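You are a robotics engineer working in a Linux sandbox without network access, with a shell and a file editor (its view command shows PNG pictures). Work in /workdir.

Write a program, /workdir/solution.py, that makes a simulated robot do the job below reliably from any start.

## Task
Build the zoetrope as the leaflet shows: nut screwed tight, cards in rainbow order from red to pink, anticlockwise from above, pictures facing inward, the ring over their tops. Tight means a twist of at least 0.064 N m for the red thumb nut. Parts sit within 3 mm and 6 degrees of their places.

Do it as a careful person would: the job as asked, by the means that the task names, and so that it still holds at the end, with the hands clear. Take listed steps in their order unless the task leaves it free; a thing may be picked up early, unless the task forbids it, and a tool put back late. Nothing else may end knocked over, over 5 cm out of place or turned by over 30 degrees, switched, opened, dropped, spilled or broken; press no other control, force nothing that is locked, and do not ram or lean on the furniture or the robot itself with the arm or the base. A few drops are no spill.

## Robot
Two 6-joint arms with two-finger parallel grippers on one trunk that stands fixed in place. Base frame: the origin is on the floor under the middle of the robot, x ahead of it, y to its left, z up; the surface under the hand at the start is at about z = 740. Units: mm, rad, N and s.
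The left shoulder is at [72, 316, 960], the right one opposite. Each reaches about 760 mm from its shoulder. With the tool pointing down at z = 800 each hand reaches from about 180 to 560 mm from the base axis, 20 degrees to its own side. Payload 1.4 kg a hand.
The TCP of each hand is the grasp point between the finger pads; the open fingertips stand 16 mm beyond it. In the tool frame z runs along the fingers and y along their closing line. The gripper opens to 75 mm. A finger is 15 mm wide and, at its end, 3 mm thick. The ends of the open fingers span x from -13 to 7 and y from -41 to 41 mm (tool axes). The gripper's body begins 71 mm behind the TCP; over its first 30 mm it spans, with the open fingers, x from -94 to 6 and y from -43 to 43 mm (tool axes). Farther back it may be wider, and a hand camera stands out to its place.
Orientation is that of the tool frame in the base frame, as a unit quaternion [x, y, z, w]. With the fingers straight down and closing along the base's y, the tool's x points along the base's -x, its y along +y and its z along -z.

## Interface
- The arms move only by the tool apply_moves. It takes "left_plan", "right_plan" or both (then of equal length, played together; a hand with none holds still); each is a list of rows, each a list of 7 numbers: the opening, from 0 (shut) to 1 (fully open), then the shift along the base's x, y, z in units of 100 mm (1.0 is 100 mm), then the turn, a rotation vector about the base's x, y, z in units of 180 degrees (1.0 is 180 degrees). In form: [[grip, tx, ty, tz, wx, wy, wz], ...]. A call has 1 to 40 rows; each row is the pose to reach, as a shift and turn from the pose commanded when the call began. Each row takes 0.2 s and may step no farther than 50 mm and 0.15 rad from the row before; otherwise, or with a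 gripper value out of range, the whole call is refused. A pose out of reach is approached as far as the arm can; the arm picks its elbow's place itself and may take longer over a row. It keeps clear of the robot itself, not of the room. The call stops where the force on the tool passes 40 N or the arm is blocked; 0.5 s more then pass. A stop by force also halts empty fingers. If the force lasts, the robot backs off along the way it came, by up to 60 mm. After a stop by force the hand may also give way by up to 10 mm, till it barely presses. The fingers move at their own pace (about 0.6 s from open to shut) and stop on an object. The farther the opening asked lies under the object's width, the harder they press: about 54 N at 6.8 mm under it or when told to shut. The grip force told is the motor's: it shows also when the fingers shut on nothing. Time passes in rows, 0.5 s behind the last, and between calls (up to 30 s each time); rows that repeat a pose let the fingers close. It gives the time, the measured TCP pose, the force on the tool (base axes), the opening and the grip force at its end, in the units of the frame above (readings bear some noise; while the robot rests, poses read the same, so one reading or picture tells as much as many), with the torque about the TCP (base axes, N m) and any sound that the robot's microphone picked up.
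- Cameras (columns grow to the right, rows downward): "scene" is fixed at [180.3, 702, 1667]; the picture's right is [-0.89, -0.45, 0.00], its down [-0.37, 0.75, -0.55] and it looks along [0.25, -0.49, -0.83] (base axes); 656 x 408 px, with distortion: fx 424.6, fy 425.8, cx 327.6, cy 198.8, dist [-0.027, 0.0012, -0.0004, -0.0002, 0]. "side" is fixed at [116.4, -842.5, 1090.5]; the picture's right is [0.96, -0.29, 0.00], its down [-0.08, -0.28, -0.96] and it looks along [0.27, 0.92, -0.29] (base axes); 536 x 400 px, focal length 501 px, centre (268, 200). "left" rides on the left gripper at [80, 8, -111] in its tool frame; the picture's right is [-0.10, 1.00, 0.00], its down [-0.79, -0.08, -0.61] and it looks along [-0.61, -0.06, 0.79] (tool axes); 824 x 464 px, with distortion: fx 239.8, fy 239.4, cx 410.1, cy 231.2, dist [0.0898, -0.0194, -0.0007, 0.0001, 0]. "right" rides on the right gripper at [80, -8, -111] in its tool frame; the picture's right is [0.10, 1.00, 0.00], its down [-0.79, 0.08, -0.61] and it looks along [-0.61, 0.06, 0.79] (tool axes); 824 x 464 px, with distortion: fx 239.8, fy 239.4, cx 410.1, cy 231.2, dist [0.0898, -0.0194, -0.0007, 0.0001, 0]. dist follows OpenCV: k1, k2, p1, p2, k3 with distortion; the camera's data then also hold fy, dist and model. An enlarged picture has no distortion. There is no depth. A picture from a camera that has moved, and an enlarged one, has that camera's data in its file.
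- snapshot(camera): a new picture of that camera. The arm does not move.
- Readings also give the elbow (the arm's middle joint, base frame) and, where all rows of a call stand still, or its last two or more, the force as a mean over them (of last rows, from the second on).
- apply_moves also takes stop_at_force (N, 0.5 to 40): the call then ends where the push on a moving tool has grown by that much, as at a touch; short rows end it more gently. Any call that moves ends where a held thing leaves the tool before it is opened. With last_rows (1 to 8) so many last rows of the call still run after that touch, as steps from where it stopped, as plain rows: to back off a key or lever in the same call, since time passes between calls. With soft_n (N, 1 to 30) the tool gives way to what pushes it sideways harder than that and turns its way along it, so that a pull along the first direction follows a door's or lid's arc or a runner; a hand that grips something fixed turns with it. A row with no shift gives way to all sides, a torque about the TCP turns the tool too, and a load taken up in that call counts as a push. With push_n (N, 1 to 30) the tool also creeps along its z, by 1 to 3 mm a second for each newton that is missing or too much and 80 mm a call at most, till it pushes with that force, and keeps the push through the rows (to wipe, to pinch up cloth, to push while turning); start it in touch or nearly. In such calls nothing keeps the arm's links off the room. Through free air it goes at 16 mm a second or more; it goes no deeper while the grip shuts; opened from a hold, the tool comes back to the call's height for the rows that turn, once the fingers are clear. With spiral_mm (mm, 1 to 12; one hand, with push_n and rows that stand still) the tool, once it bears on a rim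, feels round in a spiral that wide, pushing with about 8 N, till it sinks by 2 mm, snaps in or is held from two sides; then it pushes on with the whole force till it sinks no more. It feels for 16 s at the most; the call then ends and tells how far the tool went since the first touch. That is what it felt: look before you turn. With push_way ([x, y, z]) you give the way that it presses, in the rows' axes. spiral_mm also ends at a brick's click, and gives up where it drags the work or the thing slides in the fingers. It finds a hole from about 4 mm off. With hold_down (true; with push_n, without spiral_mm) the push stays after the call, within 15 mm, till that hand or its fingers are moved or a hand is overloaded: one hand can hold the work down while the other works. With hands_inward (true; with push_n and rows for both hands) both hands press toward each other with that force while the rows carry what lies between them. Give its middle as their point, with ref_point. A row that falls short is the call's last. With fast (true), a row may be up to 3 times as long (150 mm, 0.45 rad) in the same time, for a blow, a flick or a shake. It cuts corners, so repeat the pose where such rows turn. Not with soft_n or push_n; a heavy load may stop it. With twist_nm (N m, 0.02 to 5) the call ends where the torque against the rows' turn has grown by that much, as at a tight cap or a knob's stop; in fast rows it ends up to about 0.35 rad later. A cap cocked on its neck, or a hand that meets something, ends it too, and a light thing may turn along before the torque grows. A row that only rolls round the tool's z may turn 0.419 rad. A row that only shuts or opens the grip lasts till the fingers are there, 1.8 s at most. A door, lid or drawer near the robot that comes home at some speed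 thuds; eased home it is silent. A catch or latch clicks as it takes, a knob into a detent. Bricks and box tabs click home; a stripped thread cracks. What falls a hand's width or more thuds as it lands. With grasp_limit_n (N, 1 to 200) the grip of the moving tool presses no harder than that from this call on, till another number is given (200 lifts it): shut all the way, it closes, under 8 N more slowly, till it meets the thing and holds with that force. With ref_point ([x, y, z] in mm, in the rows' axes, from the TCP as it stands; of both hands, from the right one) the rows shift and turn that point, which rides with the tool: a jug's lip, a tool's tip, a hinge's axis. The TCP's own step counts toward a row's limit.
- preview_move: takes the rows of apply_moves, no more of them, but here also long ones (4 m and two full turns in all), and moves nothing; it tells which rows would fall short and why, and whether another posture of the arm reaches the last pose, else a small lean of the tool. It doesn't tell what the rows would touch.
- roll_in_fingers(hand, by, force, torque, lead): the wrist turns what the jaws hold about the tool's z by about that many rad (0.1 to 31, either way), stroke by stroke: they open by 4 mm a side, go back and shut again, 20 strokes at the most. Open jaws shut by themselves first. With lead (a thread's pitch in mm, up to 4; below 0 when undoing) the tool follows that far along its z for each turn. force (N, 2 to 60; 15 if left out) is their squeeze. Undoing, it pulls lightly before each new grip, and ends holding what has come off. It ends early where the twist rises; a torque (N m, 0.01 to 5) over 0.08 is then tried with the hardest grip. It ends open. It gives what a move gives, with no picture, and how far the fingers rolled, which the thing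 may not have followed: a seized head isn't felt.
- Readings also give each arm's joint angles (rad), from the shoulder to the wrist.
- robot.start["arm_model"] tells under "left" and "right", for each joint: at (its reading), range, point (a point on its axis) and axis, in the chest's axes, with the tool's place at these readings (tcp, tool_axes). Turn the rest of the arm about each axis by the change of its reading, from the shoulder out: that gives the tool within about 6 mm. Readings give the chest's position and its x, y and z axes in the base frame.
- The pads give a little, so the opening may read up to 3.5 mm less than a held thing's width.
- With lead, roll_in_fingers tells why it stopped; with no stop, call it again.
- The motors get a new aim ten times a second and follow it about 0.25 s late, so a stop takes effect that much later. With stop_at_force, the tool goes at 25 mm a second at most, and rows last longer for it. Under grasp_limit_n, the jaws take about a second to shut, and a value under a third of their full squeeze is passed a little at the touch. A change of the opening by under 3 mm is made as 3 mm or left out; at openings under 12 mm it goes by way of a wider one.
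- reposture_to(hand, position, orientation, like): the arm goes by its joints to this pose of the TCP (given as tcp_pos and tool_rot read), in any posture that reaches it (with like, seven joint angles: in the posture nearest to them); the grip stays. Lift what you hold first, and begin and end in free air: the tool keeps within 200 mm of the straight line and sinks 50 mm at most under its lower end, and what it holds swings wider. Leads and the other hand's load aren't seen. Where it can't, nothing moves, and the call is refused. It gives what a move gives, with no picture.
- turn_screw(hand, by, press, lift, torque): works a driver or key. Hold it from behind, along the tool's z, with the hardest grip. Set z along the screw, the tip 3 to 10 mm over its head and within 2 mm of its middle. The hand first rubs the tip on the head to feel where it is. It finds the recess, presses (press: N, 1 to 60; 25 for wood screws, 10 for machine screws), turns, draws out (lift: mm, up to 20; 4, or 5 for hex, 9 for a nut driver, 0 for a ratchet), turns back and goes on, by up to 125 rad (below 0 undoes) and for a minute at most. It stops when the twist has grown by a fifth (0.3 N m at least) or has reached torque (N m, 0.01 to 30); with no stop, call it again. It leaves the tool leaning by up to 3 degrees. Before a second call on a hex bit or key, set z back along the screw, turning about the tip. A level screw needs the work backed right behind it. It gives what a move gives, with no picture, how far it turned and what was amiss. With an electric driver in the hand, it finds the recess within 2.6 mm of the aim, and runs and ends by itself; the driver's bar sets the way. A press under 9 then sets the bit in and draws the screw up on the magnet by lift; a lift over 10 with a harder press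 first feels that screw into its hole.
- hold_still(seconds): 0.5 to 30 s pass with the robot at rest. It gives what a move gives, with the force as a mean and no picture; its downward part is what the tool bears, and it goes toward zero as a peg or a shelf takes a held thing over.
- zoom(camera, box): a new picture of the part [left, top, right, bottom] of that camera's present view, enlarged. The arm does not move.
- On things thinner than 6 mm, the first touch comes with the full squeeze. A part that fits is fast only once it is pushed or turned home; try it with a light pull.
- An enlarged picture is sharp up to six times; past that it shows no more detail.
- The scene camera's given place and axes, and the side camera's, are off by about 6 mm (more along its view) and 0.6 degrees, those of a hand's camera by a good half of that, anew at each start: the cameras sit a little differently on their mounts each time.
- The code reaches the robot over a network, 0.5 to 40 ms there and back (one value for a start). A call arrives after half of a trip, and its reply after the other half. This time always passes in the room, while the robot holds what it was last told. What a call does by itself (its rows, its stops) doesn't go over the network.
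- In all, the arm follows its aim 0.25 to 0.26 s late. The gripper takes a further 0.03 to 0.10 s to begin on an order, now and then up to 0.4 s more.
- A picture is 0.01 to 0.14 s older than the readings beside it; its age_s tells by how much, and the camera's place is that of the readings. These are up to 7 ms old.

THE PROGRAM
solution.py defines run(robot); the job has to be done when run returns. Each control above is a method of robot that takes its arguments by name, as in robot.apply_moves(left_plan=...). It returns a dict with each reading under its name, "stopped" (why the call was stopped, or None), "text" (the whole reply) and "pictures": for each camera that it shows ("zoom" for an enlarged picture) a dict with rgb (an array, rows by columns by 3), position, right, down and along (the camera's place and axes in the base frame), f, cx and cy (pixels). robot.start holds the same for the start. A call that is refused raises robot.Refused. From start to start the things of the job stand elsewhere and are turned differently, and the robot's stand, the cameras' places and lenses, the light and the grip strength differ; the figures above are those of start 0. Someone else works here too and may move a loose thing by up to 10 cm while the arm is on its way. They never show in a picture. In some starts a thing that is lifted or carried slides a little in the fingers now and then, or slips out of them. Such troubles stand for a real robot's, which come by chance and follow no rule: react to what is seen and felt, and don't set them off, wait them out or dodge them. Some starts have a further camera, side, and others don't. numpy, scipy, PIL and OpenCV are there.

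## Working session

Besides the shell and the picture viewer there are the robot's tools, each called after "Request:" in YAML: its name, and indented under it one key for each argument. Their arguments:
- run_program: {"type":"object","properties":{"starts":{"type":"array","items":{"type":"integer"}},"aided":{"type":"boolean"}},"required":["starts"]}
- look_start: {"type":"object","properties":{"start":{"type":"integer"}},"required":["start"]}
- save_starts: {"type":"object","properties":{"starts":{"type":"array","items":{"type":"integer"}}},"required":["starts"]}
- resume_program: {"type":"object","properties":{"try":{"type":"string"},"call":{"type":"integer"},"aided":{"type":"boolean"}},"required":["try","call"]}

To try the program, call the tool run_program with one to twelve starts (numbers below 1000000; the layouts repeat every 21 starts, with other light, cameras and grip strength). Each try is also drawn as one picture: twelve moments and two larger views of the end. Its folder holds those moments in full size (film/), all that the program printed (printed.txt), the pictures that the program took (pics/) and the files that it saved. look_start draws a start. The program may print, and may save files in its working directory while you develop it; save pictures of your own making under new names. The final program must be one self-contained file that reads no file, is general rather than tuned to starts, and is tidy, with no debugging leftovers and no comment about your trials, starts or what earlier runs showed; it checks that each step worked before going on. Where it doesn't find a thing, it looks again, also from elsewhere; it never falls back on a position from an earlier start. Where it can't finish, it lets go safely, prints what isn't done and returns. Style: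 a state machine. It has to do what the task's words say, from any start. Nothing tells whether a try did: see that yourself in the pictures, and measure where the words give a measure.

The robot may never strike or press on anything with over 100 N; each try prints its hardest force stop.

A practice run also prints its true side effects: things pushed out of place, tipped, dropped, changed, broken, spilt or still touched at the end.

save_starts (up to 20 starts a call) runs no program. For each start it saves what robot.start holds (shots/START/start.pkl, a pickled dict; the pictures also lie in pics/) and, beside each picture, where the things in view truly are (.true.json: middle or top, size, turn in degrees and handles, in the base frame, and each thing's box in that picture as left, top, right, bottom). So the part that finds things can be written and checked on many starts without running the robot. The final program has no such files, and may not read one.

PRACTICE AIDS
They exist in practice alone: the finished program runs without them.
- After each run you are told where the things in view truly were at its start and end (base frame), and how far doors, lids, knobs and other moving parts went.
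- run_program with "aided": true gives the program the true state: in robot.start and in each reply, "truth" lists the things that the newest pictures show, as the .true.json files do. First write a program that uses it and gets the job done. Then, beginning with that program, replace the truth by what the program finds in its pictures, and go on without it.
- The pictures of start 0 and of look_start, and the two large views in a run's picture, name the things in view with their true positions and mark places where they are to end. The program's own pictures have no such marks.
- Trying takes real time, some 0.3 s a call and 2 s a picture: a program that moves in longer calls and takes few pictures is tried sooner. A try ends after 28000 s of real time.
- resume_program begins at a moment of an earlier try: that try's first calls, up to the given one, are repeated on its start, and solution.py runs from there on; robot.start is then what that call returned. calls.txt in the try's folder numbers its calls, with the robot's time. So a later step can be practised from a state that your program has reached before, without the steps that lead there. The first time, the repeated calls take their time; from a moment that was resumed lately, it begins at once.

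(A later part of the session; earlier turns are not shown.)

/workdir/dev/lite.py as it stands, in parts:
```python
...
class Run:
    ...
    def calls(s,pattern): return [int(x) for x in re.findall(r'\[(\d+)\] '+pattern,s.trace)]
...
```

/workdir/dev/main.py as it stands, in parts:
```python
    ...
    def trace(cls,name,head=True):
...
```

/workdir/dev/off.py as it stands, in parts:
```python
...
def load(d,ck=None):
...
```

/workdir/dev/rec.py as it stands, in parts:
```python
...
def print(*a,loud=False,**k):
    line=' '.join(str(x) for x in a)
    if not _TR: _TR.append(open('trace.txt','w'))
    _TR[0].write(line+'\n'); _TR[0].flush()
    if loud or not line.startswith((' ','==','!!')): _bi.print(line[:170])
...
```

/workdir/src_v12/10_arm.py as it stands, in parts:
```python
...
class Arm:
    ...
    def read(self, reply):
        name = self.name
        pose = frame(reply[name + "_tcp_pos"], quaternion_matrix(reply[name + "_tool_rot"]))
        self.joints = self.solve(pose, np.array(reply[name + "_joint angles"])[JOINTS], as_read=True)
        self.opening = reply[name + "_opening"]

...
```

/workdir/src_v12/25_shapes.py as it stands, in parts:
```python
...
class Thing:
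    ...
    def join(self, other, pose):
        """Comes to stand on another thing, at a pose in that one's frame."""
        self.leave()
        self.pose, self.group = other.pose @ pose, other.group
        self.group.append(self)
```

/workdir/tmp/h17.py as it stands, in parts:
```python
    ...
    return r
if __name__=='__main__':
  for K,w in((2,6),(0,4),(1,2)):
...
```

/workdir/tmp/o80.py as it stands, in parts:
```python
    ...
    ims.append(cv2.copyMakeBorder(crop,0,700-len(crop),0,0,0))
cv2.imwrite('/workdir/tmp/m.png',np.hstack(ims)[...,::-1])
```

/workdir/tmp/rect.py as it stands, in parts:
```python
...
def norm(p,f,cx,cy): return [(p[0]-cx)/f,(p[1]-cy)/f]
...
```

View /workdir/runs/055_start136/film.png

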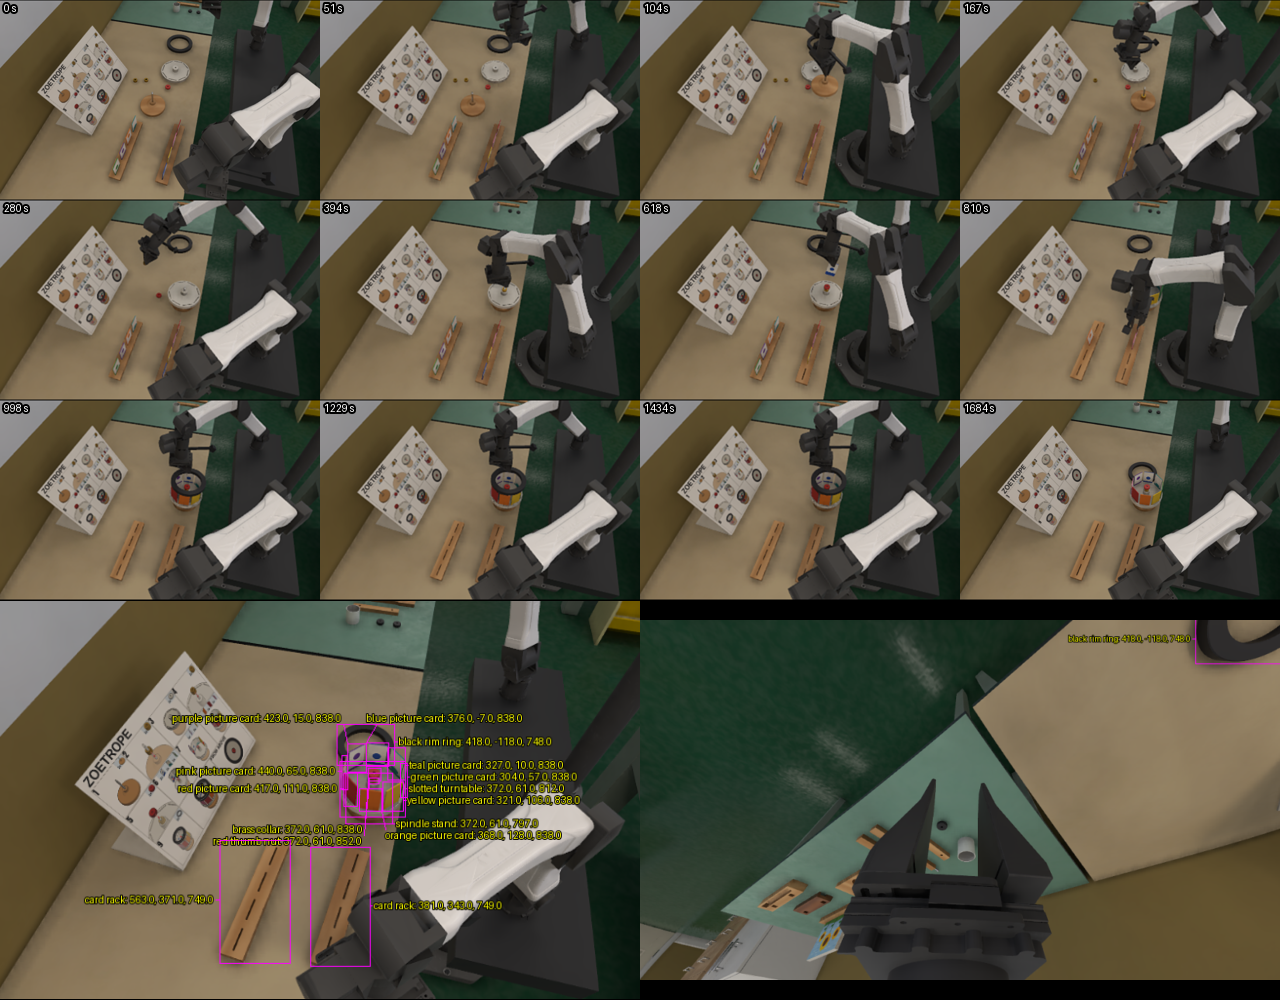

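View /workdir/runs/055_start137/film.png

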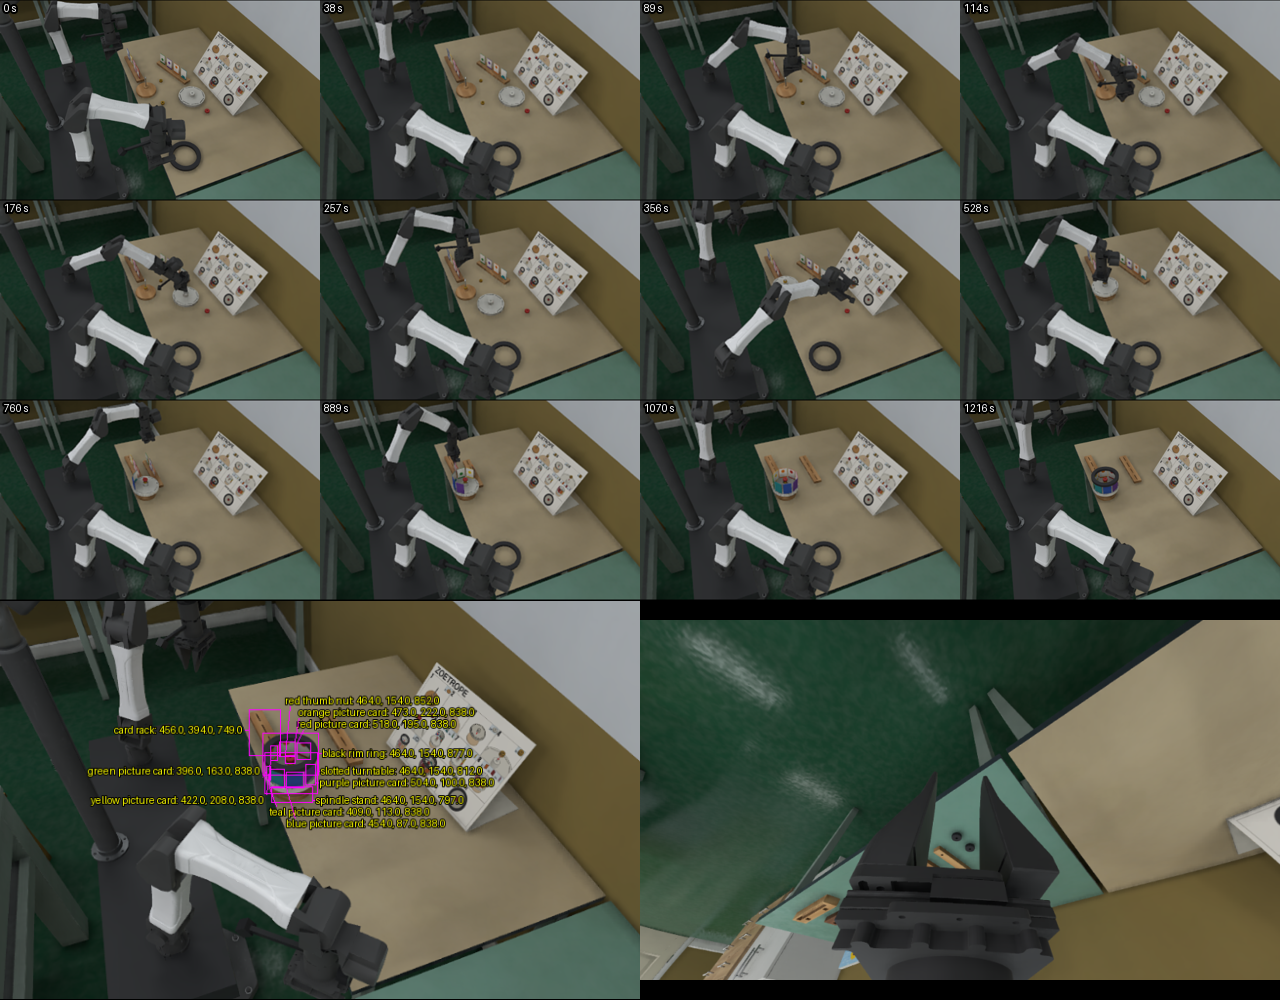

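```bash
cd /workdir && cat runs/055_start137/pics/000_scene.json; echo; python3 -c "
from PIL import Image
a=Image.open('runs/055_start137/film/00_0s.png').convert('RGB'); b=Image.open('runs/055_start137/film/11_1216s.png').convert('RGB'); print(a.size)
box=(230,80,410,215)
o=Image.new('RGB',(1440,540))
o.paste(a.crop(box).resize((720,540),Image.BICUBIC),(0,0)); o.paste(b.crop(box).resize((720,540),Image.BICUBIC),(720,0))
o.save('tmp/cmp137.png')"; awk '$2>900 && $2<1060' runs/055_start136/calls.txt | awk '{printf "%s:%s:%s ",$1,$2,substr($4,1,1)}'; echo; cat runs/055_start136/pics/005_zoom.json; cat dev/lite.py
```

```text
{"position": [184.1, -864.8, 1820.6], "right": [0.9388, -0.3445, 0.0], "down": [-0.2532, -0.6898, -0.6783], "along": [0.2337, 0.6367, -0.7348], "f": 511.7, "cx": 327.6, "cy": 198.8, "fy": 513.1, "dist": [-0.027, 0.0012, -0.0004, -0.0002, 0], "model": "radial", "age_s": 0.082}
(640, 400)
681:900.1:a 682:900.1:z 683:900.2:z 684:902.2:a 685:905.5:a 686:905.5:z 687:907.4:a 688:908.1:a 689:908.8:a 690:910.5:a 691:910.6:z 692:911.1:z 693:916.3:a 694:919.1:a 695:920.5:a 696:921.8:a 697:921.8:s 698:923.9:a 699:925.2:a 700:926.5:a 701:926.5:z 702:927.5:a 703:927.5:z 704:928.8:a 705:930.4:a 706:931.3:a 707:933.0:a 708:934.4:a 709:935.3:a 710:935.3:z 711:936.1:a 712:937.6:a 713:938.5:a 714:940.3:a 715:944.6:a 716:946.0:a 717:947.3:a 718:951.3:a 719:952.6:a 720:952.6:s 721:952.8:z 722:957.5:a 723:960.3:a 724:961.6:a 725:962.9:a 726:964.0:a 727:965.4:a 728:966.7:a 729:966.7:s 730:966.9:z 731:969.8:a 732:971.2:a 733:972.5:a 734:972.5:s 735:974.6:a 736:975.9:a 737:977.2:a 738:977.2:z 739:978.5:a 740:980.1:a 741:980.8:a 742:981.7:a 743:984.0:a 744:984.0:z 745:990.9:a 746:991.0:z 747:991.0:z 748:992.4:a 749:993.1:a 750:993.8:a 751:993.8:z 752:994.0:z 753:994.8:a 754:995.5:a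 755:996.5:a 756:996.5:z 757:996.5:z 758:998.5:a 759:999.4:a 760:999.4:z 761:999.6:z 762:1000.9:a 763:1000.9:z 764:1000.9:z 765:1001.9:a 766:1002.6:a 767:1003.4:a 768:1003.4:z 769:1003.5:z 770:1004.4:a 771:1005.1:a 772:1005.9:a 773:1005.9:z 774:1006.0:z 775:1006.9:a 776:1007.6:a 777:1008.4:a 778:1008.4:z 779:1008.4:z 780:1009.4:a 781:1010.1:a 782:1010.8:a 783:1010.9:z 784:1010.9:z 785:1011.8:a 786:1012.5:a 787:1013.3:a 788:1015.0:a 789:1015.9:a 790:1016.0:z 791:1016.2:z 792:1017.5:a 793:1017.5:z 794:1017.6:z 795:1018.7:a 796:1019.4:a 797:1020.1:a 798:1020.1:z 799:1020.2:z 800:1021.1:a 801:1021.2:z 802:1021.2:z 803:1022.2:a 804:1022.9:a 805:1023.6:a 806:1023.6:z 807:1023.7:z 808:1024.6:a 809:1025.3:a 810:1026.1:a 811:1026.1:z 812:1026.1:z 813:1027.2:a 814:1027.9:a 815:1028.7:a 816:1030.4:a 817:1031.3:a 818:1031.3:z 819:1031.5:z 820:1032.9:a 821:1032.9:z 822:1033.0:z 823:1034.1:a 824:1034.8:a 825:1035.5:a 826:1035.5:z 827:1035.6:z 828:1036.5:a 829:1036.5:z 830:1036.6:z 831:1038.6:a 832:1039.6:a 833:1039.7:z 834:1039.8:z 835:1041.2:a 836:1041.2:z 837:1041.3:z 838:1042.2:a 839:1042.9:a 840:1043.7:a 841:1043.7:z 842:1043.8:z 843:1044.8:a 844:1045.5:a 845:1046.3:a 846:1046.3:z 847:1046.3:z 848:1048.3:a 849:1049.2:a 850:1049.2:z 851:1049.4:z 852:1050.8:a 853:1050.8:z 854:1050.8:z 855:1052.0:a 856:1052.8:a 857:1053.5:a 858:1053.5:z 859:1053.5:z 860:1054.5:a 861:1055.2:a 862:1055.2:z 863:1055.3:z 864:1056.2:a 865:1057.0:a 866:1057.7:a 867:1057.7:z 868:1057.7:z 869:1058.7:a 870:1059.4:a 
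{"position": [294.3, 433.0, 1104.7], "right": [-0.3775, 0.926, 0.008], "down": [0.6769, 0.2699, 0.6848], "along": [0.632, 0.2639, -0.7287], "f": 616.3, "cx": 398.1, "cy": 179.2, "age_s": 0.045}"""light replay: pictures on demand"""
import sys,re; sys.path.insert(0,'/workdir/dev')
from off import *
import off
class Run:
    def __init__(s,name):
        s.name=name; s.d='/workdir/runs/'+name
        s.st,s.log=pickle.load(open(s.d+'/calls.pkl','rb')); s.trace=open(s.d+'/trace.txt').read()
        files=[f for f in sorted(glob.glob(s.d+'/pics/*.png'),key=lambda f:int(os.path.basename(f).split('_')[0])) if not os.path.basename(f).startswith('000_')]
        ns=[i+1 for i,l in enumerate(s.log) if l[0] in('zoom','snapshot')]
        s.cks=sorted(int(f[-8:-4]) for f in glob.glob(s.d+'/ck_*.pkl'))
        first=int(re.search(r'\[(?:call )?(\d+)',s.trace)[1]); s.n0=0
        if s.cks and s.cks[-1]>len(s.log): s.n0=int(open(s.d+'/n0').read())
        s.files=dict(zip([n+s.n0 for n in ns],files[len(files)-len(ns):]))
    def job(s,n):
        ck=max(c for c in s.cks if c<n)
        return thaw(open(s.d+'/ck_%04d.pkl'%ck,'rb').read(),Fake(s.st))
    def pic(s,n,job):
        name,kw,rep=s.log[n-1-s.n0]; arm=[a for a in job.shop.arms if a.name==kw['camera']][0]
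        arm.read(next(l[2] for l in s.log[n-1-s.n0::-1] if l[0]=='apply_moves' and kw['camera']+'_plan' in l[1]))
        data=dict(rep['pictures']['zoom' if name=='zoom' else kw['camera']]); data['rgb']=cv2.imread(s.files[n])[...,::-1]
        return arm.placed(data)
    def calls(s,pattern): return [int(x) for x in re.findall(r'\[(\d+)\] '+pattern,s.trace)]
COL='(?:red|orange|yellow|green|teal|blue|purple|pink)'
```

View /workdir/tmp/cmp137.png

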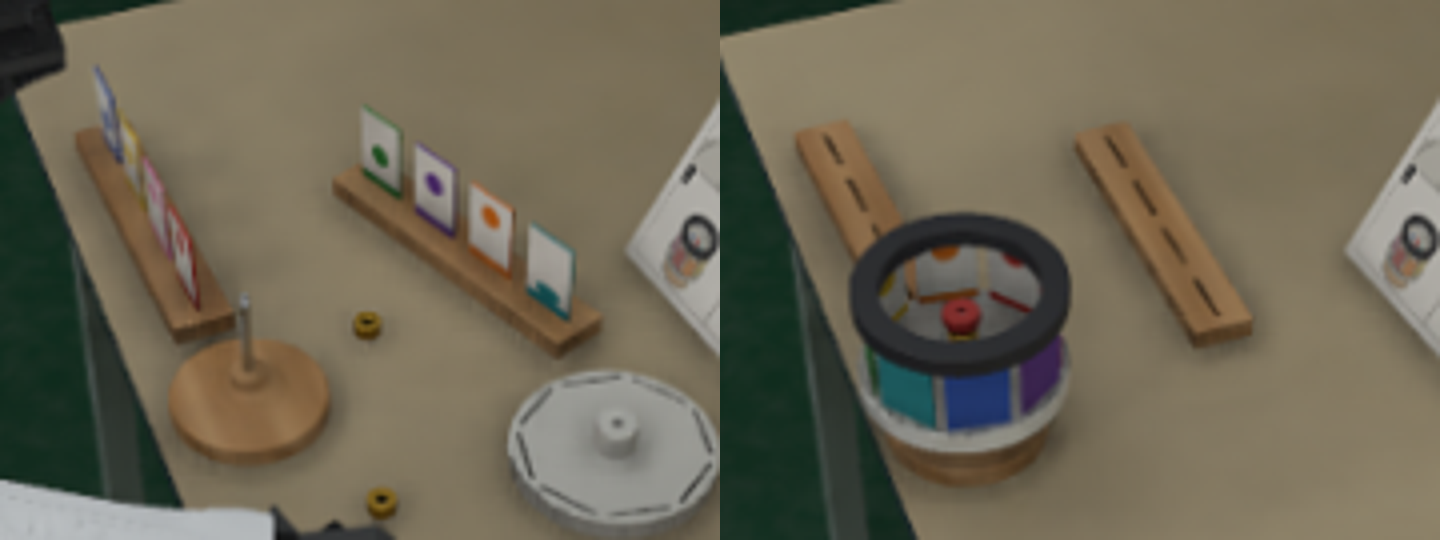

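```bash
cd /workdir && cat > tmp/rk.py <<'EOF'
import json,numpy as np
c=json.load(open('runs/055_start137/pics/000_scene.json')); f=c['f']*640/656
def bp(u,v,z):
    u,v=230+u/4,80+v/4
    r=np.array(c['right'])*(u-320)/f+np.array(c['down'])*(v-200)/f+c['along']
    return (c['position']+r*(z-c['position'][2])/r[2])[:2]
def show(n,pts):
    p=np.array([bp(*q,758) for q in pts]); a,b=p[:2].mean(0),p[2:].mean(0)
    print(n,p.mean(0).round(),'len',np.linalg.norm(a-b).round(),'yaw',np.degrees(np.arctan2(*(b-a)[::-1])).round(1))
show('far start',[(332,180),(366,162),(601,314),(559,339)])
show('far end',[(355,135),(406,122),(531,319),(475,333)])
show('near start',[(76,135),(125,120),(234,312),(176,328)])
EOF
python3 tmp/rk.py
cat > tmp/pv.py <<'EOF'
"""pv.py RUN n1,n2 cols size : pictures of a clean run by call number"""
import sys,glob,os,cv2,numpy as np
def files(run):
    d='/workdir/runs/'+run
    fs=[f for f in sorted(glob.glob(d+'/pics/*.png'),key=lambda f:int(os.path.basename(f).split('_')[0])) if not os.path.basename(f).startswith('000_')]
    ns=[int(l.split()[0]) for l in open(d+'/calls.txt') if l.split()[-1] in('zoom','snapshot')]
    if len(fs)!=len(ns): print('pics',len(fs),'calls',len(ns))
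    return dict(zip(ns,fs))
if __name__=='__main__':
    F=files(sys.argv[1]); cols,w=int(sys.argv[3]),int(sys.argv[4]); ims=[]
    for n in map(int,sys.argv[2].split(',')):
        im=np.clip(cv2.imread(F[n])*1.3,0,255).astype(np.uint8); im=cv2.resize(im,(w,int(w*464/824))); cv2.putText(im,str(n),(5,25),0,0.9,(0,255,255),2); ims.append(im)
    while len(ims)%cols: ims.append(ims[0]*0)
    cv2.imwrite('/workdir/tmp/m.png',np.vstack([np.hstack(ims[i:i+cols]) for i in range(0,len(ims),cols)]))
EOF
python3 tmp/pv.py 055_start136 701,703,710,721,730,738,744,746,747,783,784,790 3 520
```

```text
far start [688. 271.] len 264.0 yaw -66.9
far end [682. 305.] len 267.0 yaw -89.6
near start [461. 390.] len 266.0 yaw -87.3
```

View /workdir/tmp/m.png

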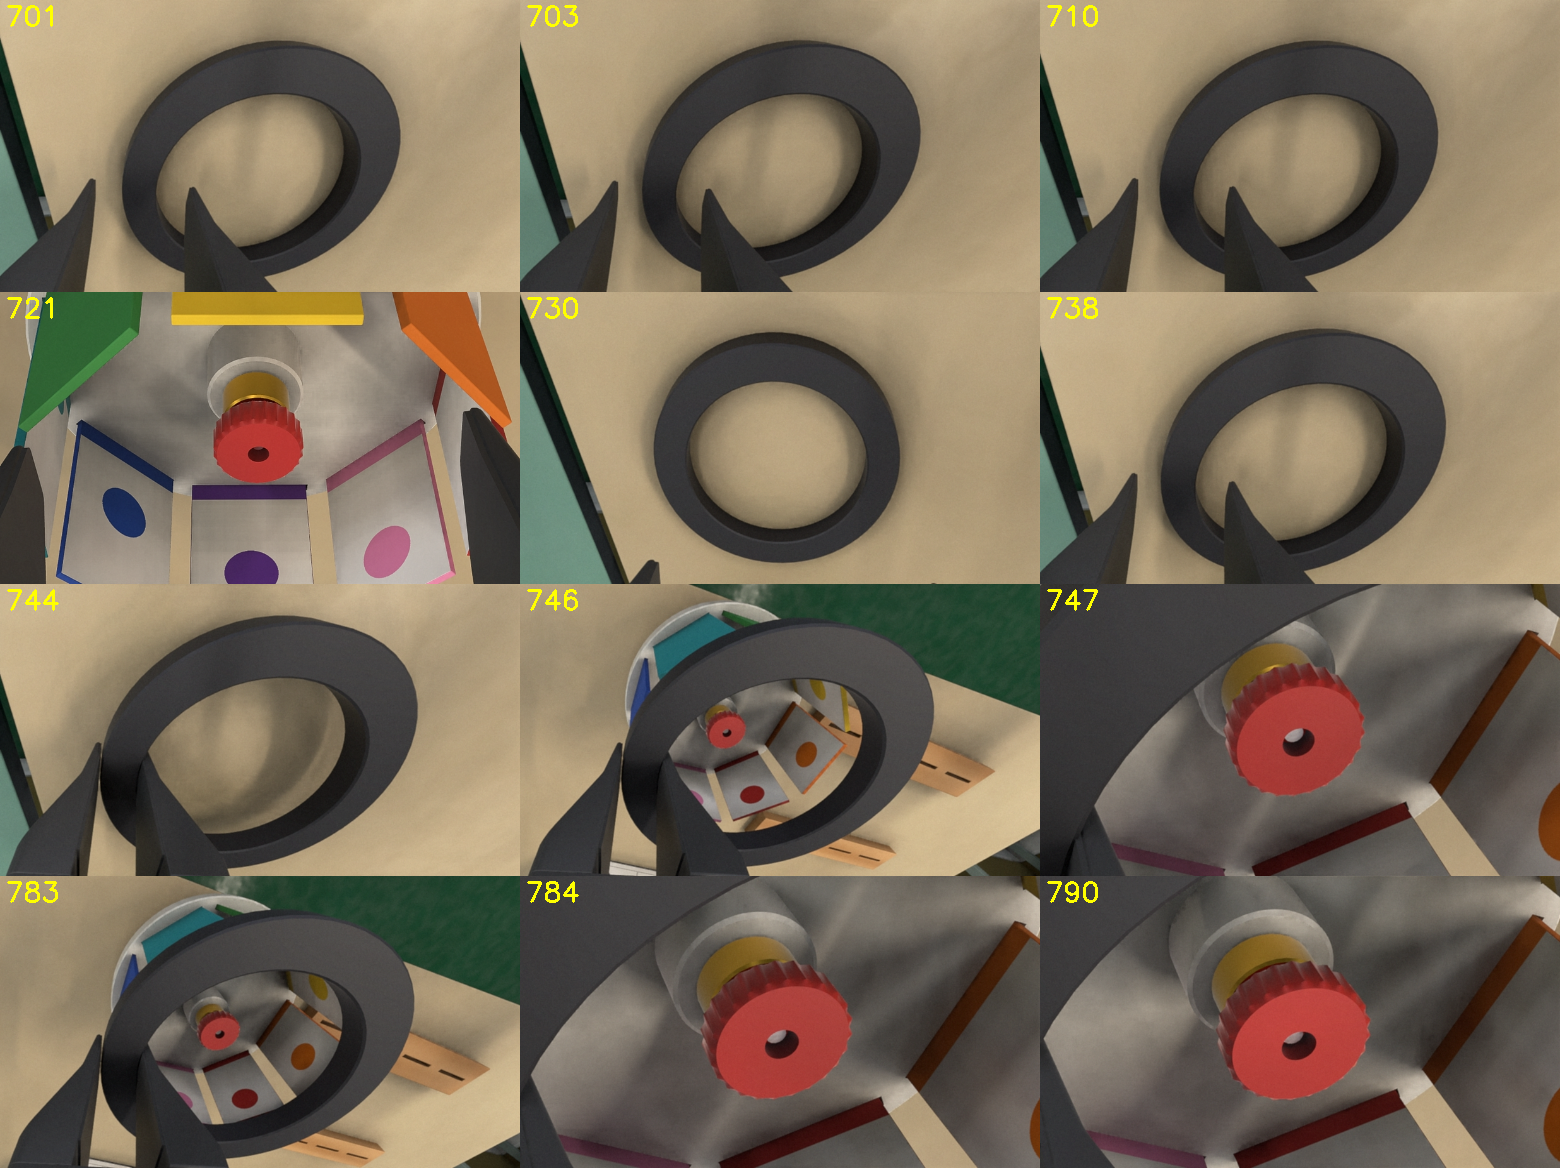

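```bash
cd /workdir && cat > tmp/z136.py <<'EOF'
import sys,json,numpy as np; sys.path.insert(0,'tmp')
from pv import files
F=files('055_start136')
L=[l.split() for l in open('runs/055_start136/calls.txt')]
def pos(n): return np.array(json.load(open(F[n][:-4]+'.json'))['position'])
for n in sorted(F):
    if 744<=n<=900: print(n,pos(n),end=' | ')
print()
print(' '.join('%s:%s:%s'%(l[0],l[1],l[3][0]) for l in L if 110<float(l[1])<330))
EOF
python3 tmp/z136.py; grep -l "STOPPED" runs/04[5-9]*/trace.txt runs/05*/trace.txt | while read f; do echo $f $(grep STOPPED $f | grep -v torque | cut -c1-110 | tr '\n' '|'); done
```

```text
744 [ 380.2 -420.1  881.9] | 746 [ 290.7  -17.4 1031.5] | 747 [ 290.7  -17.4 1031.5] | 751 [ 292.2  -22.7 1017. ] | 752 [ 292.2  -22.7 1017. ] | 756 [ 291.7  -23.8 1016.5] | 757 [ 291.6  -24.  1016.3] | 760 [ 290.3  -22.7 1008.5] | 761 [ 290.3  -22.7 1008.5] | 763 [ 291.4  -22.7 1022.1] | 764 [ 291.4  -22.7 1022.1] | 768 [ 290.   -23.8 1016.9] | 769 [ 290.2  -23.9 1016.8] | 773 [ 292.4  -22.4 1018.1] | 774 [ 292.4  -22.4 1018.1] | 778 [ 291.6  -22.2 1016.7] | 779 [ 291.6  -22.2 1016.7] | 783 [ 291.3  -22.6 1017.6] | 784 [ 291.3  -22.6 1017.6] | 790 [ 289.   -22.7 1008.7] | 791 [ 289.   -22.6 1008.7] | 793 [ 287.9  -23.7 1021. ] | 794 [ 287.9  -23.6 1021. ] | 798 [ 292.5  -22.7 1016. ] | 799 [ 292.5  -22.7 1016. ] | 801 [ 293.9  -22.7 1015.6] | 802 [ 293.9  -22.7 1015.6] | 806 [ 294.2  -23.8 1014.3] | 807 [ 294.2  -23.8 1014.3] | 811 [ 294.1  -22.6 1016.5] | 812 [ 294.2  -22.4 1016.3] | 818 [ 293.8  -22.  1008.2] | 819 [ 294.2  -21.9 1008.7] | 821 [ 293.7  -21.9 1021.6] | 822 [ 293.7  -21.9 1021.6] | 826 [ 288.4  -22.5 1015.6] | 827 [ 288.4  -22.5 1015.6] | 829 [ 287.9  -21.7 1016.7] | 830 [ 287.9  -21.7 1016.7] | 833 [ 288.   -21.7 1009.1] | 834 [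 288.2  -21.8 1009.3] | 836 [ 287.8  -22.  1021.8] | 837 [ 288.   -22.  1022.3] | 841 [ 289.4  -19.6 1016.3] | 842 [ 289.4  -19.6 1016.3] | 846 [ 290.5  -19.6 1015.7] | 847 [ 290.5  -19.6 1015.7] | 850 [ 290.   -19.7 1008.5] | 851 [ 290.   -19.7 1008.5] | 853 [ 290.8  -20.5 1021.1] | 854 [ 290.8  -20.5 1021.1] | 858 [ 289.8  -25.9 1015.3] | 859 [ 289.8  -26.  1015.3] | 862 [ 292.4  -23.7 1014.8] | 863 [ 292.4  -23.7 1014.8] | 867 [ 292.2  -24.7 1017.1] | 868 [ 292.2  -24.7 1017.1] | 872 [ 291.8  -26.8 1015.7] | 873 [ 291.8  -26.8 1015.7] | 879 [ 291.4  -23.9 1009.8] | 880 [ 291.7  -23.9 1010.3] | 882 [ 291.1  -25.5 1020.7] | 883 [ 291.2  -25.5 1020.7] | 887 [ 295.8  -22.3 1015. ] | 888 [ 295.6  -22.5 1014.7] | 892 [ 295.8  -21.7 1013.6] | 893 [ 295.8  -21.7 1013.6] | 897 [ 295.7  -22.5 1016.7] | 898 [ 295.7  -22.5 1016.8] | 
59:111.9:a 60:111.9:z 61:117.9:a 62:123.4:a 63:123.4:s 64:125.6:a 65:125.6:z 66:126.9:a 67:128.4:a 68:129.2:a 69:130.0:a 70:130.8:a 71:131.7:a 72:134.1:a 73:134.1:z 74:138.9:a 75:139.0:z 76:139.0:z 77:140.0:a 78:140.7:a 79:141.5:a 80:141.5:z 81:141.5:z 82:142.3:a 83:143.0:a 84:143.7:a 85:143.8:z 86:143.8:z 87:144.6:a 88:145.3:a 89:146.0:a 90:146.1:z 91:146.1:z 92:146.9:a 93:147.6:a 94:148.3:a 95:148.3:z 96:148.4:z 97:149.3:a 98:150.0:a 99:150.7:a 100:152.1:a 101:153.0:a 102:154.3:a 103:155.9:a 104:157.2:a 105:158.1:a 106:159.9:a 107:159.9:z 108:160.0:z 109:167.0:a 110:167.0:s 111:169.4:a 112:169.5:z 113:170.8:a 114:172.3:a 115:173.0:a 116:173.7:a 117:174.4:a 118:175.4:a 119:177.5:a 120:177.5:z 121:181.7:a 122:181.7:s 123:183.9:a 124:183.9:z 125:185.7:a 126:186.6:a 127:188.4:a 128:188.4:z 129:193.4:a 130:193.4:s 131:195.5:a 132:195.5:z 133:196.8:a 134:198.5:a 135:199.2:a 136:200.2:a 137:202.5:a 138:202.5:z 139:207.3:a 140:207.3:z 141:210.4:a 142:210.4:z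 143:213.5:a 144:213.5:z 145:213.6:z 146:214.8:a 147:215.5:a 148:216.2:a 149:216.2:z 150:216.3:z 151:217.2:a 152:218.0:a 153:218.7:a 154:218.7:z 155:218.8:z 156:219.8:a 157:220.5:a 158:221.3:a 159:221.4:z 160:221.4:z 161:222.4:a 162:223.2:a 163:223.2:z 164:223.3:z 165:224.3:a 166:225.1:a 167:225.8:a 168:227.1:a 169:228.1:a 170:229.4:a 171:231.0:a 172:231.9:a 173:232.8:a 174:234.6:a 175:234.6:z 176:265.9:a 177:265.9:s 178:268.3:a 179:268.3:z 180:269.6:a 181:271.8:a 182:272.5:a 183:273.2:a 184:274.1:a 185:276.5:a 186:276.5:z 187:280.4:a 188:280.4:s 189:282.5:a 190:282.6:z 191:284.4:a 192:285.3:a 193:287.2:a 194:287.2:z 195:290.5:a 196:291.9:a 197:291.9:z 198:292.7:a 199:294.4:a 200:295.2:a 201:295.9:a 202:296.6:a 203:297.5:a 204:299.9:a 205:299.9:z 206:302.3:a 207:303.0:a 208:309.1:a 209:310.5:a 210:311.8:a 211:316.2:a 212:318.2:a 213:318.2:s 214:318.2:z 215:318.5:z 216:323.8:a 217:328.4:a 218:329.8:a 219:329.8:s
runs/045_start30/trace.txt
runs/045_start31/trace.txt [call 779] STOPPED stopped in row 9 (right hand): the held thing left the tool; the commanded pose is now t|
runs/045_start34/trace.txt
runs/045_start39/trace.txt
runs/045_start74/trace.txt
runs/046_start33/trace.txt [call 142] STOPPED stopped in row 8 (right hand): the held thing left the tool; the commanded pose is now t|
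runs/046_start35/trace.txt
runs/046_start36/trace.txt [call 393] STOPPED stopped in row 8 (left hand): the force on the tool passed its limit at 46 N (the readin|
runs/046_start37/trace.txt [call 390] STOPPED stopped in row 4 (left hand): the force on the tool passed its limit at 42 N (the readin|
runs/046_start40/trace.txt
runs/046_start46/trace.txt
runs/047_start22/trace.txt
runs/047_start24/trace.txt [call 154] STOPPED stopped in row 5 (right hand): the held thing left the tool; the commanded pose is now t|
runs/047_start26/trace.txt
runs/047_start28/trace.txt
runs/047_start57/trace.txt
runs/047_start58/trace.txt
runs/048_start27/trace.txt [call 186] STOPPED stopped in row 13 (right hand): the held thing left the tool; the commanded pose is now |
runs/048_start42/trace.txt
runs/048_start50/trace.txt
runs/048_start51/trace.txt
runs/048_start65/trace.txt
runs/048_start80/trace.txt
runs/050_start48/trace.txt
runs/050_start49/trace.txt
runs/050_start54/trace.txt
runs/050_start67/trace.txt
runs/050_start80/trace.txt
runs/050_start95/trace.txt
runs/051_start101/trace.txt
runs/051_start116/trace.txt
runs/051_start70/trace.txt
runs/051_start86/trace.txt
runs/051_start88/trace.txt
runs/051_start96/trace.txt
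runs/052_start14/trace.txt
runs/052_start16/trace.txt [call 502] STOPPED stopped in row 10 (left hand): the held thing left the tool; the commanded pose is now t|
runs/052_start19/trace.txt
runs/052_start20/trace.txt
runs/052_start43/trace.txt
runs/052_start45/trace.txt
runs/053_start47/trace.txt
runs/053_start52/trace.txt
runs/053_start55/trace.txt
runs/053_start60/trace.txt
runs/053_start71/trace.txt
runs/053_start72/trace.txt
```

```bash
cd /workdir && cat > tmp/bias.py <<'EOF'
import pickle,numpy as np,sys,glob
np.set_printoptions(precision=1,suppress=True,linewidth=220)
def series(run):
    st,log=pickle.load(open('runs/%s/calls.pkl'%run,'rb'))
    cmd={a:np.array(st[a+'_tcp_pos'],float) for a in('left','right')}; out=[]
    for i,(n,kw,r) in enumerate(log):
        if n!='apply_moves': continue
        a='left' if 'left_plan' in kw else 'right'; p=np.array(kw[a+'_plan']); pos=np.array(r[a+'_tcp_pos'])
        if r['stopped']: cmd[a]=pos.copy(); out.append((i+1,a,'STOP '+r['stopped'][:200],None,None)); continue
        cmd[a]=cmd[a]+p[-1,1:4]*100
        rest=len(p)>4 and np.allclose(p[-1,1:],p[-3,1:]) and np.abs(p[-1,1:4]).max()>0.1
        if rest: out.append((i+1,a,'rest',pos-cmd[a],np.sign(p[-1,3]-p[-4,3])))
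    return out
if __name__=='__main__':
  for run in sys.argv[1:]:
    o=series(run); print('==',run)
    for a in('left','right'):
        s=[x for x in o if x[1]==a]
        print(a,' '.join(('%+.1f%s'%(x[3][2],'^' if x[4]>0 else 'v') if x[2]=='rest' else '['+('TWIST' if 'torque' in x[2] else 'STOP')+']') for x in s))
EOF
python3 tmp/bias.py 045_start31 046_start33 047_start24 048_start27 052_start16 053_start52; grep -h STOPPED runs/047_start24/trace.txt runs/046_start36/trace.txt | sort | uniq | cut -c1-420
```

```text
== 045_start31
left +0.2^ -0.5v +0.7^ +1.0^ +0.2v +0.7^ -2.3^ +0.9v -1.7v -0.6v +0.3v +0.6v +1.3v -3.7v -0.1v -0.7v +3.3v +1.3v +0.7v [TWIST] [TWIST] +1.9v -1.8v -0.3v -0.2v -1.0v -1.7v -0.3v -0.2v -1.1v -0.1v +0.7^ -0.6v -3.0v +0.1v -1.1v -0.3v -0.9v -1.5v -0.5v -0.5v -0.2v +0.8v +0.9^ +0.7v +1.6v -0.5v +1.1v -0.7v
right +1.2v -1.5^ -0.9v -0.2^ -1.4^ -0.7v -0.9v -1.0v -0.8v +0.6v +2.4v -0.8v -2.1v -0.9v -1.3v -0.5v -1.3v +0.6v -1.3v -1.5v -2.2v +0.8^ +2.0v -3.8v +2.4v +1.4^ -2.7v -1.1^ -0.3v +0.6v [STOP] -0.2v +0.6v +0.2v +0.6v +1.0v -0.6v
== 046_start33
left +0.1v +0.3v -0.4^ -1.1^ -0.2v -0.7^ -1.0^ +1.1v -1.6v +0.1v +0.9v +0.6v -0.0v -6.4v -4.5v +0.1^ -0.5v -0.6v +0.6v +0.4v +0.6v +2.7v +1.4v +1.1v [TWIST] [TWIST] +0.5^ -0.4v -2.3v +0.5v +0.6v -0.5v +0.6^ -0.5v +0.7v +1.5v +1.0v +0.6v +1.9v +1.2v -0.5v +0.5v +0.9v +0.1v +0.8v +0.1v +0.1^
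right +0.9v +0.2^ +0.1v +1.3^ -0.7^ +0.5v +0.9v -1.8v +0.3v +0.0v +1.0v -1.1v +1.1v -0.7v -0.6v +0.8v [STOP] -0.1^ +0.4v +1.8v +2.3v +1.8v -1.8v -0.3^ -1.5v +0.5v -0.5v -1.5v +0.5v -1.2v -1.4v
== 047_start24
left +0.5v +0.5v +1.0^ -0.6^ +1.8v +0.8^ -0.6^ +0.1v +0.0v -0.8v -0.8v -1.1v +0.6v -4.8v -3.8v -0.1v +2.2v -0.9^ +0.1v +1.0^ -0.8v +0.3^ +1.3v -0.3v +2.2v +1.1v +1.2v -1.2v +1.9v +2.0v +0.2^ -0.4v +1.5v +1.2v +0.5v +0.8v -1.2v +1.5v -2.7^ +1.3v +2.0v +0.4v [TWIST] [TWIST] -0.8v +0.4v -0.5v +0.3v +1.7v +1.1v -1.8v -1.3v -0.5v -1.4v -1.1v +0.9v +0.5v -0.8v -0.7v +0.8v -0.5v -0.1v -0.7v -0.3v -0.3v +1.6v +0.2v -1.1v
right +0.0v -1.9^ +0.1v -0.6^ +1.1^ +0.6v +0.1v -0.3v +0.7v -0.1v +0.7v [STOP] -1.7^ +0.1v -0.3v +0.7v +0.7v -0.4v +0.6v +0.8^ +1.4v -0.0^ -1.0v +1.4v +1.2v +1.2v
== 048_start27
left -0.0^ +0.7v -0.2^ -0.7^ +1.7v +1.0^ +0.2^ -0.3v -1.9v -2.4v -0.5v +0.6v +0.9v +1.1v +0.0v +1.6v +2.0^ -5.8v -1.0v +1.0v +1.6v -0.4v -0.8v -0.2v -0.4^ -0.7^ +1.0v -0.5v -1.8v -0.5v +2.8v +3.7v +2.3^ +2.0^ +1.4^ +2.4v +1.2^ +2.1^ +3.8v +1.0^ +2.3^ +1.4^ +3.2v +2.1^ +0.8^ +2.2v +2.1^ +3.7^ +2.0^ +2.3v +1.0^ +2.4^ +3.4v +0.9^ +2.4^ +1.8^ +1.4v +2.7^ +2.3^ +0.1^
right +0.1v -1.7^ +0.2v -0.7^ -0.8^ +0.3v +0.5v -0.9v -0.4v -1.1v +0.6v +0.9v -3.4v -2.2^ +1.9v -2.1v [STOP] -0.3v
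== 052_start16
left +0.3^ +0.7v +0.9^ -0.7^ +1.1v +0.8^ -0.9^ +0.4v -0.2v -0.3v +0.2v +0.4v -0.5v +1.0v +1.0v +1.5v -0.4v -3.1v -0.8v +0.2v +1.7v -0.2v -0.4v +0.9v +1.2v -0.8v +0.2v +0.2v -0.2v [TWIST] [TWIST] -1.1v -0.2v -1.1v -0.1v +0.6v -0.8v -0.5v -1.7v -0.1v -0.3v +0.7v -1.8v -0.1^ -0.2v -1.2v +0.1v [STOP] +0.5v +0.7v -0.4v +1.1v -1.0^ -0.3v +0.8v +0.2^ -0.9v +1.1v -0.6^ -0.4v +0.8v +0.5^ -0.6v +0.6v +0.2^ -0.4v +1.1v -0.0^ -0.7v +1.0v +0.8^
right -0.6v +0.9^ +0.8v -0.8^ -0.2^ -0.1v +0.7v -1.1v -1.4v -2.0v +1.3v -0.7^ +0.3v -1.8v -0.8v -0.0v -1.1v -0.4v -1.3^
== 053_start52
left -0.5v +0.4v -0.3^ -0.1^ +1.0v +0.5^ -0.4^ -0.0v -1.2v +0.3v -0.4v +0.7v -0.8v -3.3v -0.6v -0.7v -0.4v +0.6v -1.4v [TWIST] [TWIST] -0.9v -2.0v -1.8v -0.8v +0.2v +0.1v -1.0v +0.7^ +0.8v -0.2v +0.4v -2.2v -1.6v -0.8v +1.4v -0.5v -1.0v -0.4v -0.7v -0.7^ +0.9v +0.9v -0.4v
right +0.5v -0.0^ +0.5v +1.0^ -0.7^ +0.8v +0.4v -0.4v +0.1v -1.2v +2.0v -2.6v +0.9v +1.3v -0.5v -0.5v -1.4v +0.9v -1.1v -1.6v -2.4v +1.2^ +1.6v -2.4v +0.0v +0.7^ +0.3v -1.8^ -1.4v -0.2v -0.4v -2.1v
   [call 154] STOPPED stopped in row 5 (right hand): the held thing left the tool; the commanded pose is now the measured one
   [call 393] STOPPED stopped in row 8 (left hand): the force on the tool passed its limit at 46 N (the readings are from after the stop); the commanded pose is now the measured one
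   [call 396] STOPPED stopped in row 20 (left hand): the torque grew by the amount asked; the commanded pose is now the measured one
   [call 403] STOPPED stopped in row 4 (left hand): the torque grew by the amount asked; the commanded pose is now the measured one
```

```bash
cd /workdir && cat > tmp/bias2.py <<'EOF'
import sys,glob,re,os,numpy as np; sys.path.insert(0,'tmp')
from bias import series
runs=[os.path.basename(d) for p in('047','050','051','052','053') for d in sorted(glob.glob('runs/%s_*'%p)) if os.path.exists(d+'/calls.pkl')]
for w in(3,4,5,6):
    m=[]
    for run in runs:
        o=series(run)
        for a in('left','right'):
            z=[x[3][2] for x in o if x[1]==a and x[2]=='rest']
            m+=[np.median(z[i:i+w]) for i in range(len(z)-w)]
    m=np.array(m); print('window',w,len(m),'mean %.2f sd %.2f'%(m.mean(),m.std()),[(t,int((abs(m)>t).sum())) for t in(1.5,2,2.5,3)])
for run in runs:
    t=open('runs/%s/trace.txt'%run).read()
    print(run,[(round(float(a.split()[2]),1),int(n2)-int(n1),round(float(b.split()[2]),1)) for n1,a,n2,b in re.findall(r'\[(\d+)\] hover -> None lag \[(.*?)\]\n  \[(\d+)\] touch_down -> None lag \[(.*?)\]',t)])
EOF
python3 tmp/bias2.py; python3 tmp/pv.py 055_start137 $(python3 - <<'EOF'
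import sys; sys.path.insert(0,'/workdir/tmp')
L=[l.split() for l in open('/workdir/runs/055_start137/calls.txt')]
print(','.join(l[0] for l in L if 150<float(l[1])<300 and l[3] in('zoom','snapshot'))[:200].rsplit(',',1)[0])
EOF
) 6 260
```

```text
window 3 2153 mean -0.11 sd 0.89 [(1.5, 146), (2, 50), (2.5, 35), (3, 27)]
window 4 2093 mean -0.11 sd 0.71 [(1.5, 80), (2, 32), (2.5, 15), (3, 6)]
window 5 2033 mean -0.09 sd 0.66 [(1.5, 53), (2, 19), (2.5, 8), (3, 3)]
window 6 1973 mean -0.09 sd 0.57 [(1.5, 24), (2, 4), (2.5, 3), (3, 2)]
047_start22 [(-0.9, 7, 3.0), (-1.3, 7, 3.0)]
047_start24 [(1.4, 7, 2.9)]
047_start26 [(-1.6, 8, 3.7), (-1.1, 7, 3.0)]
047_start28 [(1.4, 6, 3.3)]
047_start57 [(-0.8, 6, 2.8), (0.5, 6, 3.0)]
047_start58 [(-0.7, 7, 2.9)]
050_start48 [(-0.8, 8, 3.1)]
050_start49 []
050_start54 [(-0.0, 4, 3.7), (0.1, 7, 3.0)]
050_start67 []
050_start80 []
050_start95 [(0.3, 7, 2.9), (-2.2, 7, 2.8)]
051_start101 [(-0.7, 7, 2.7)]
051_start116 [(-1.6, 8, 3.0)]
051_start70 [(-0.1, 7, 3.2), (-2.1, 7, 2.6)]
051_start86 []
051_start88 [(-1.2, 8, 2.9), (-1.6, 7, 2.8)]
051_start96 [(-0.7, 7, 3.1)]
052_start14 [(-0.7, 7, 2.7)]
052_start16 []
052_start19 [(-1.6, 8, 3.1), (-0.9, 8, 3.4), (-0.1, 8, 3.3)]
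052_start20 [(-1.3, 8, 2.9)]
052_start43 [(-0.4, 7, 2.7)]
052_start45 [(0.2, 8, 3.5), (-0.7, 7, 2.7)]
053_start47 [(-0.9, 8, 3.3)]
053_start52 [(-2.5, 8, 3.0)]
053_start55 [(-1.0, 7, 2.8)]
053_start60 [(0.4, 6, 2.7)]
053_start71 [(-0.9, 8, 3.0), (-2.7, 8, 2.6)]
053_start72 [(0.1, 7, 2.4), (0.0, 7, 2.8)]
```

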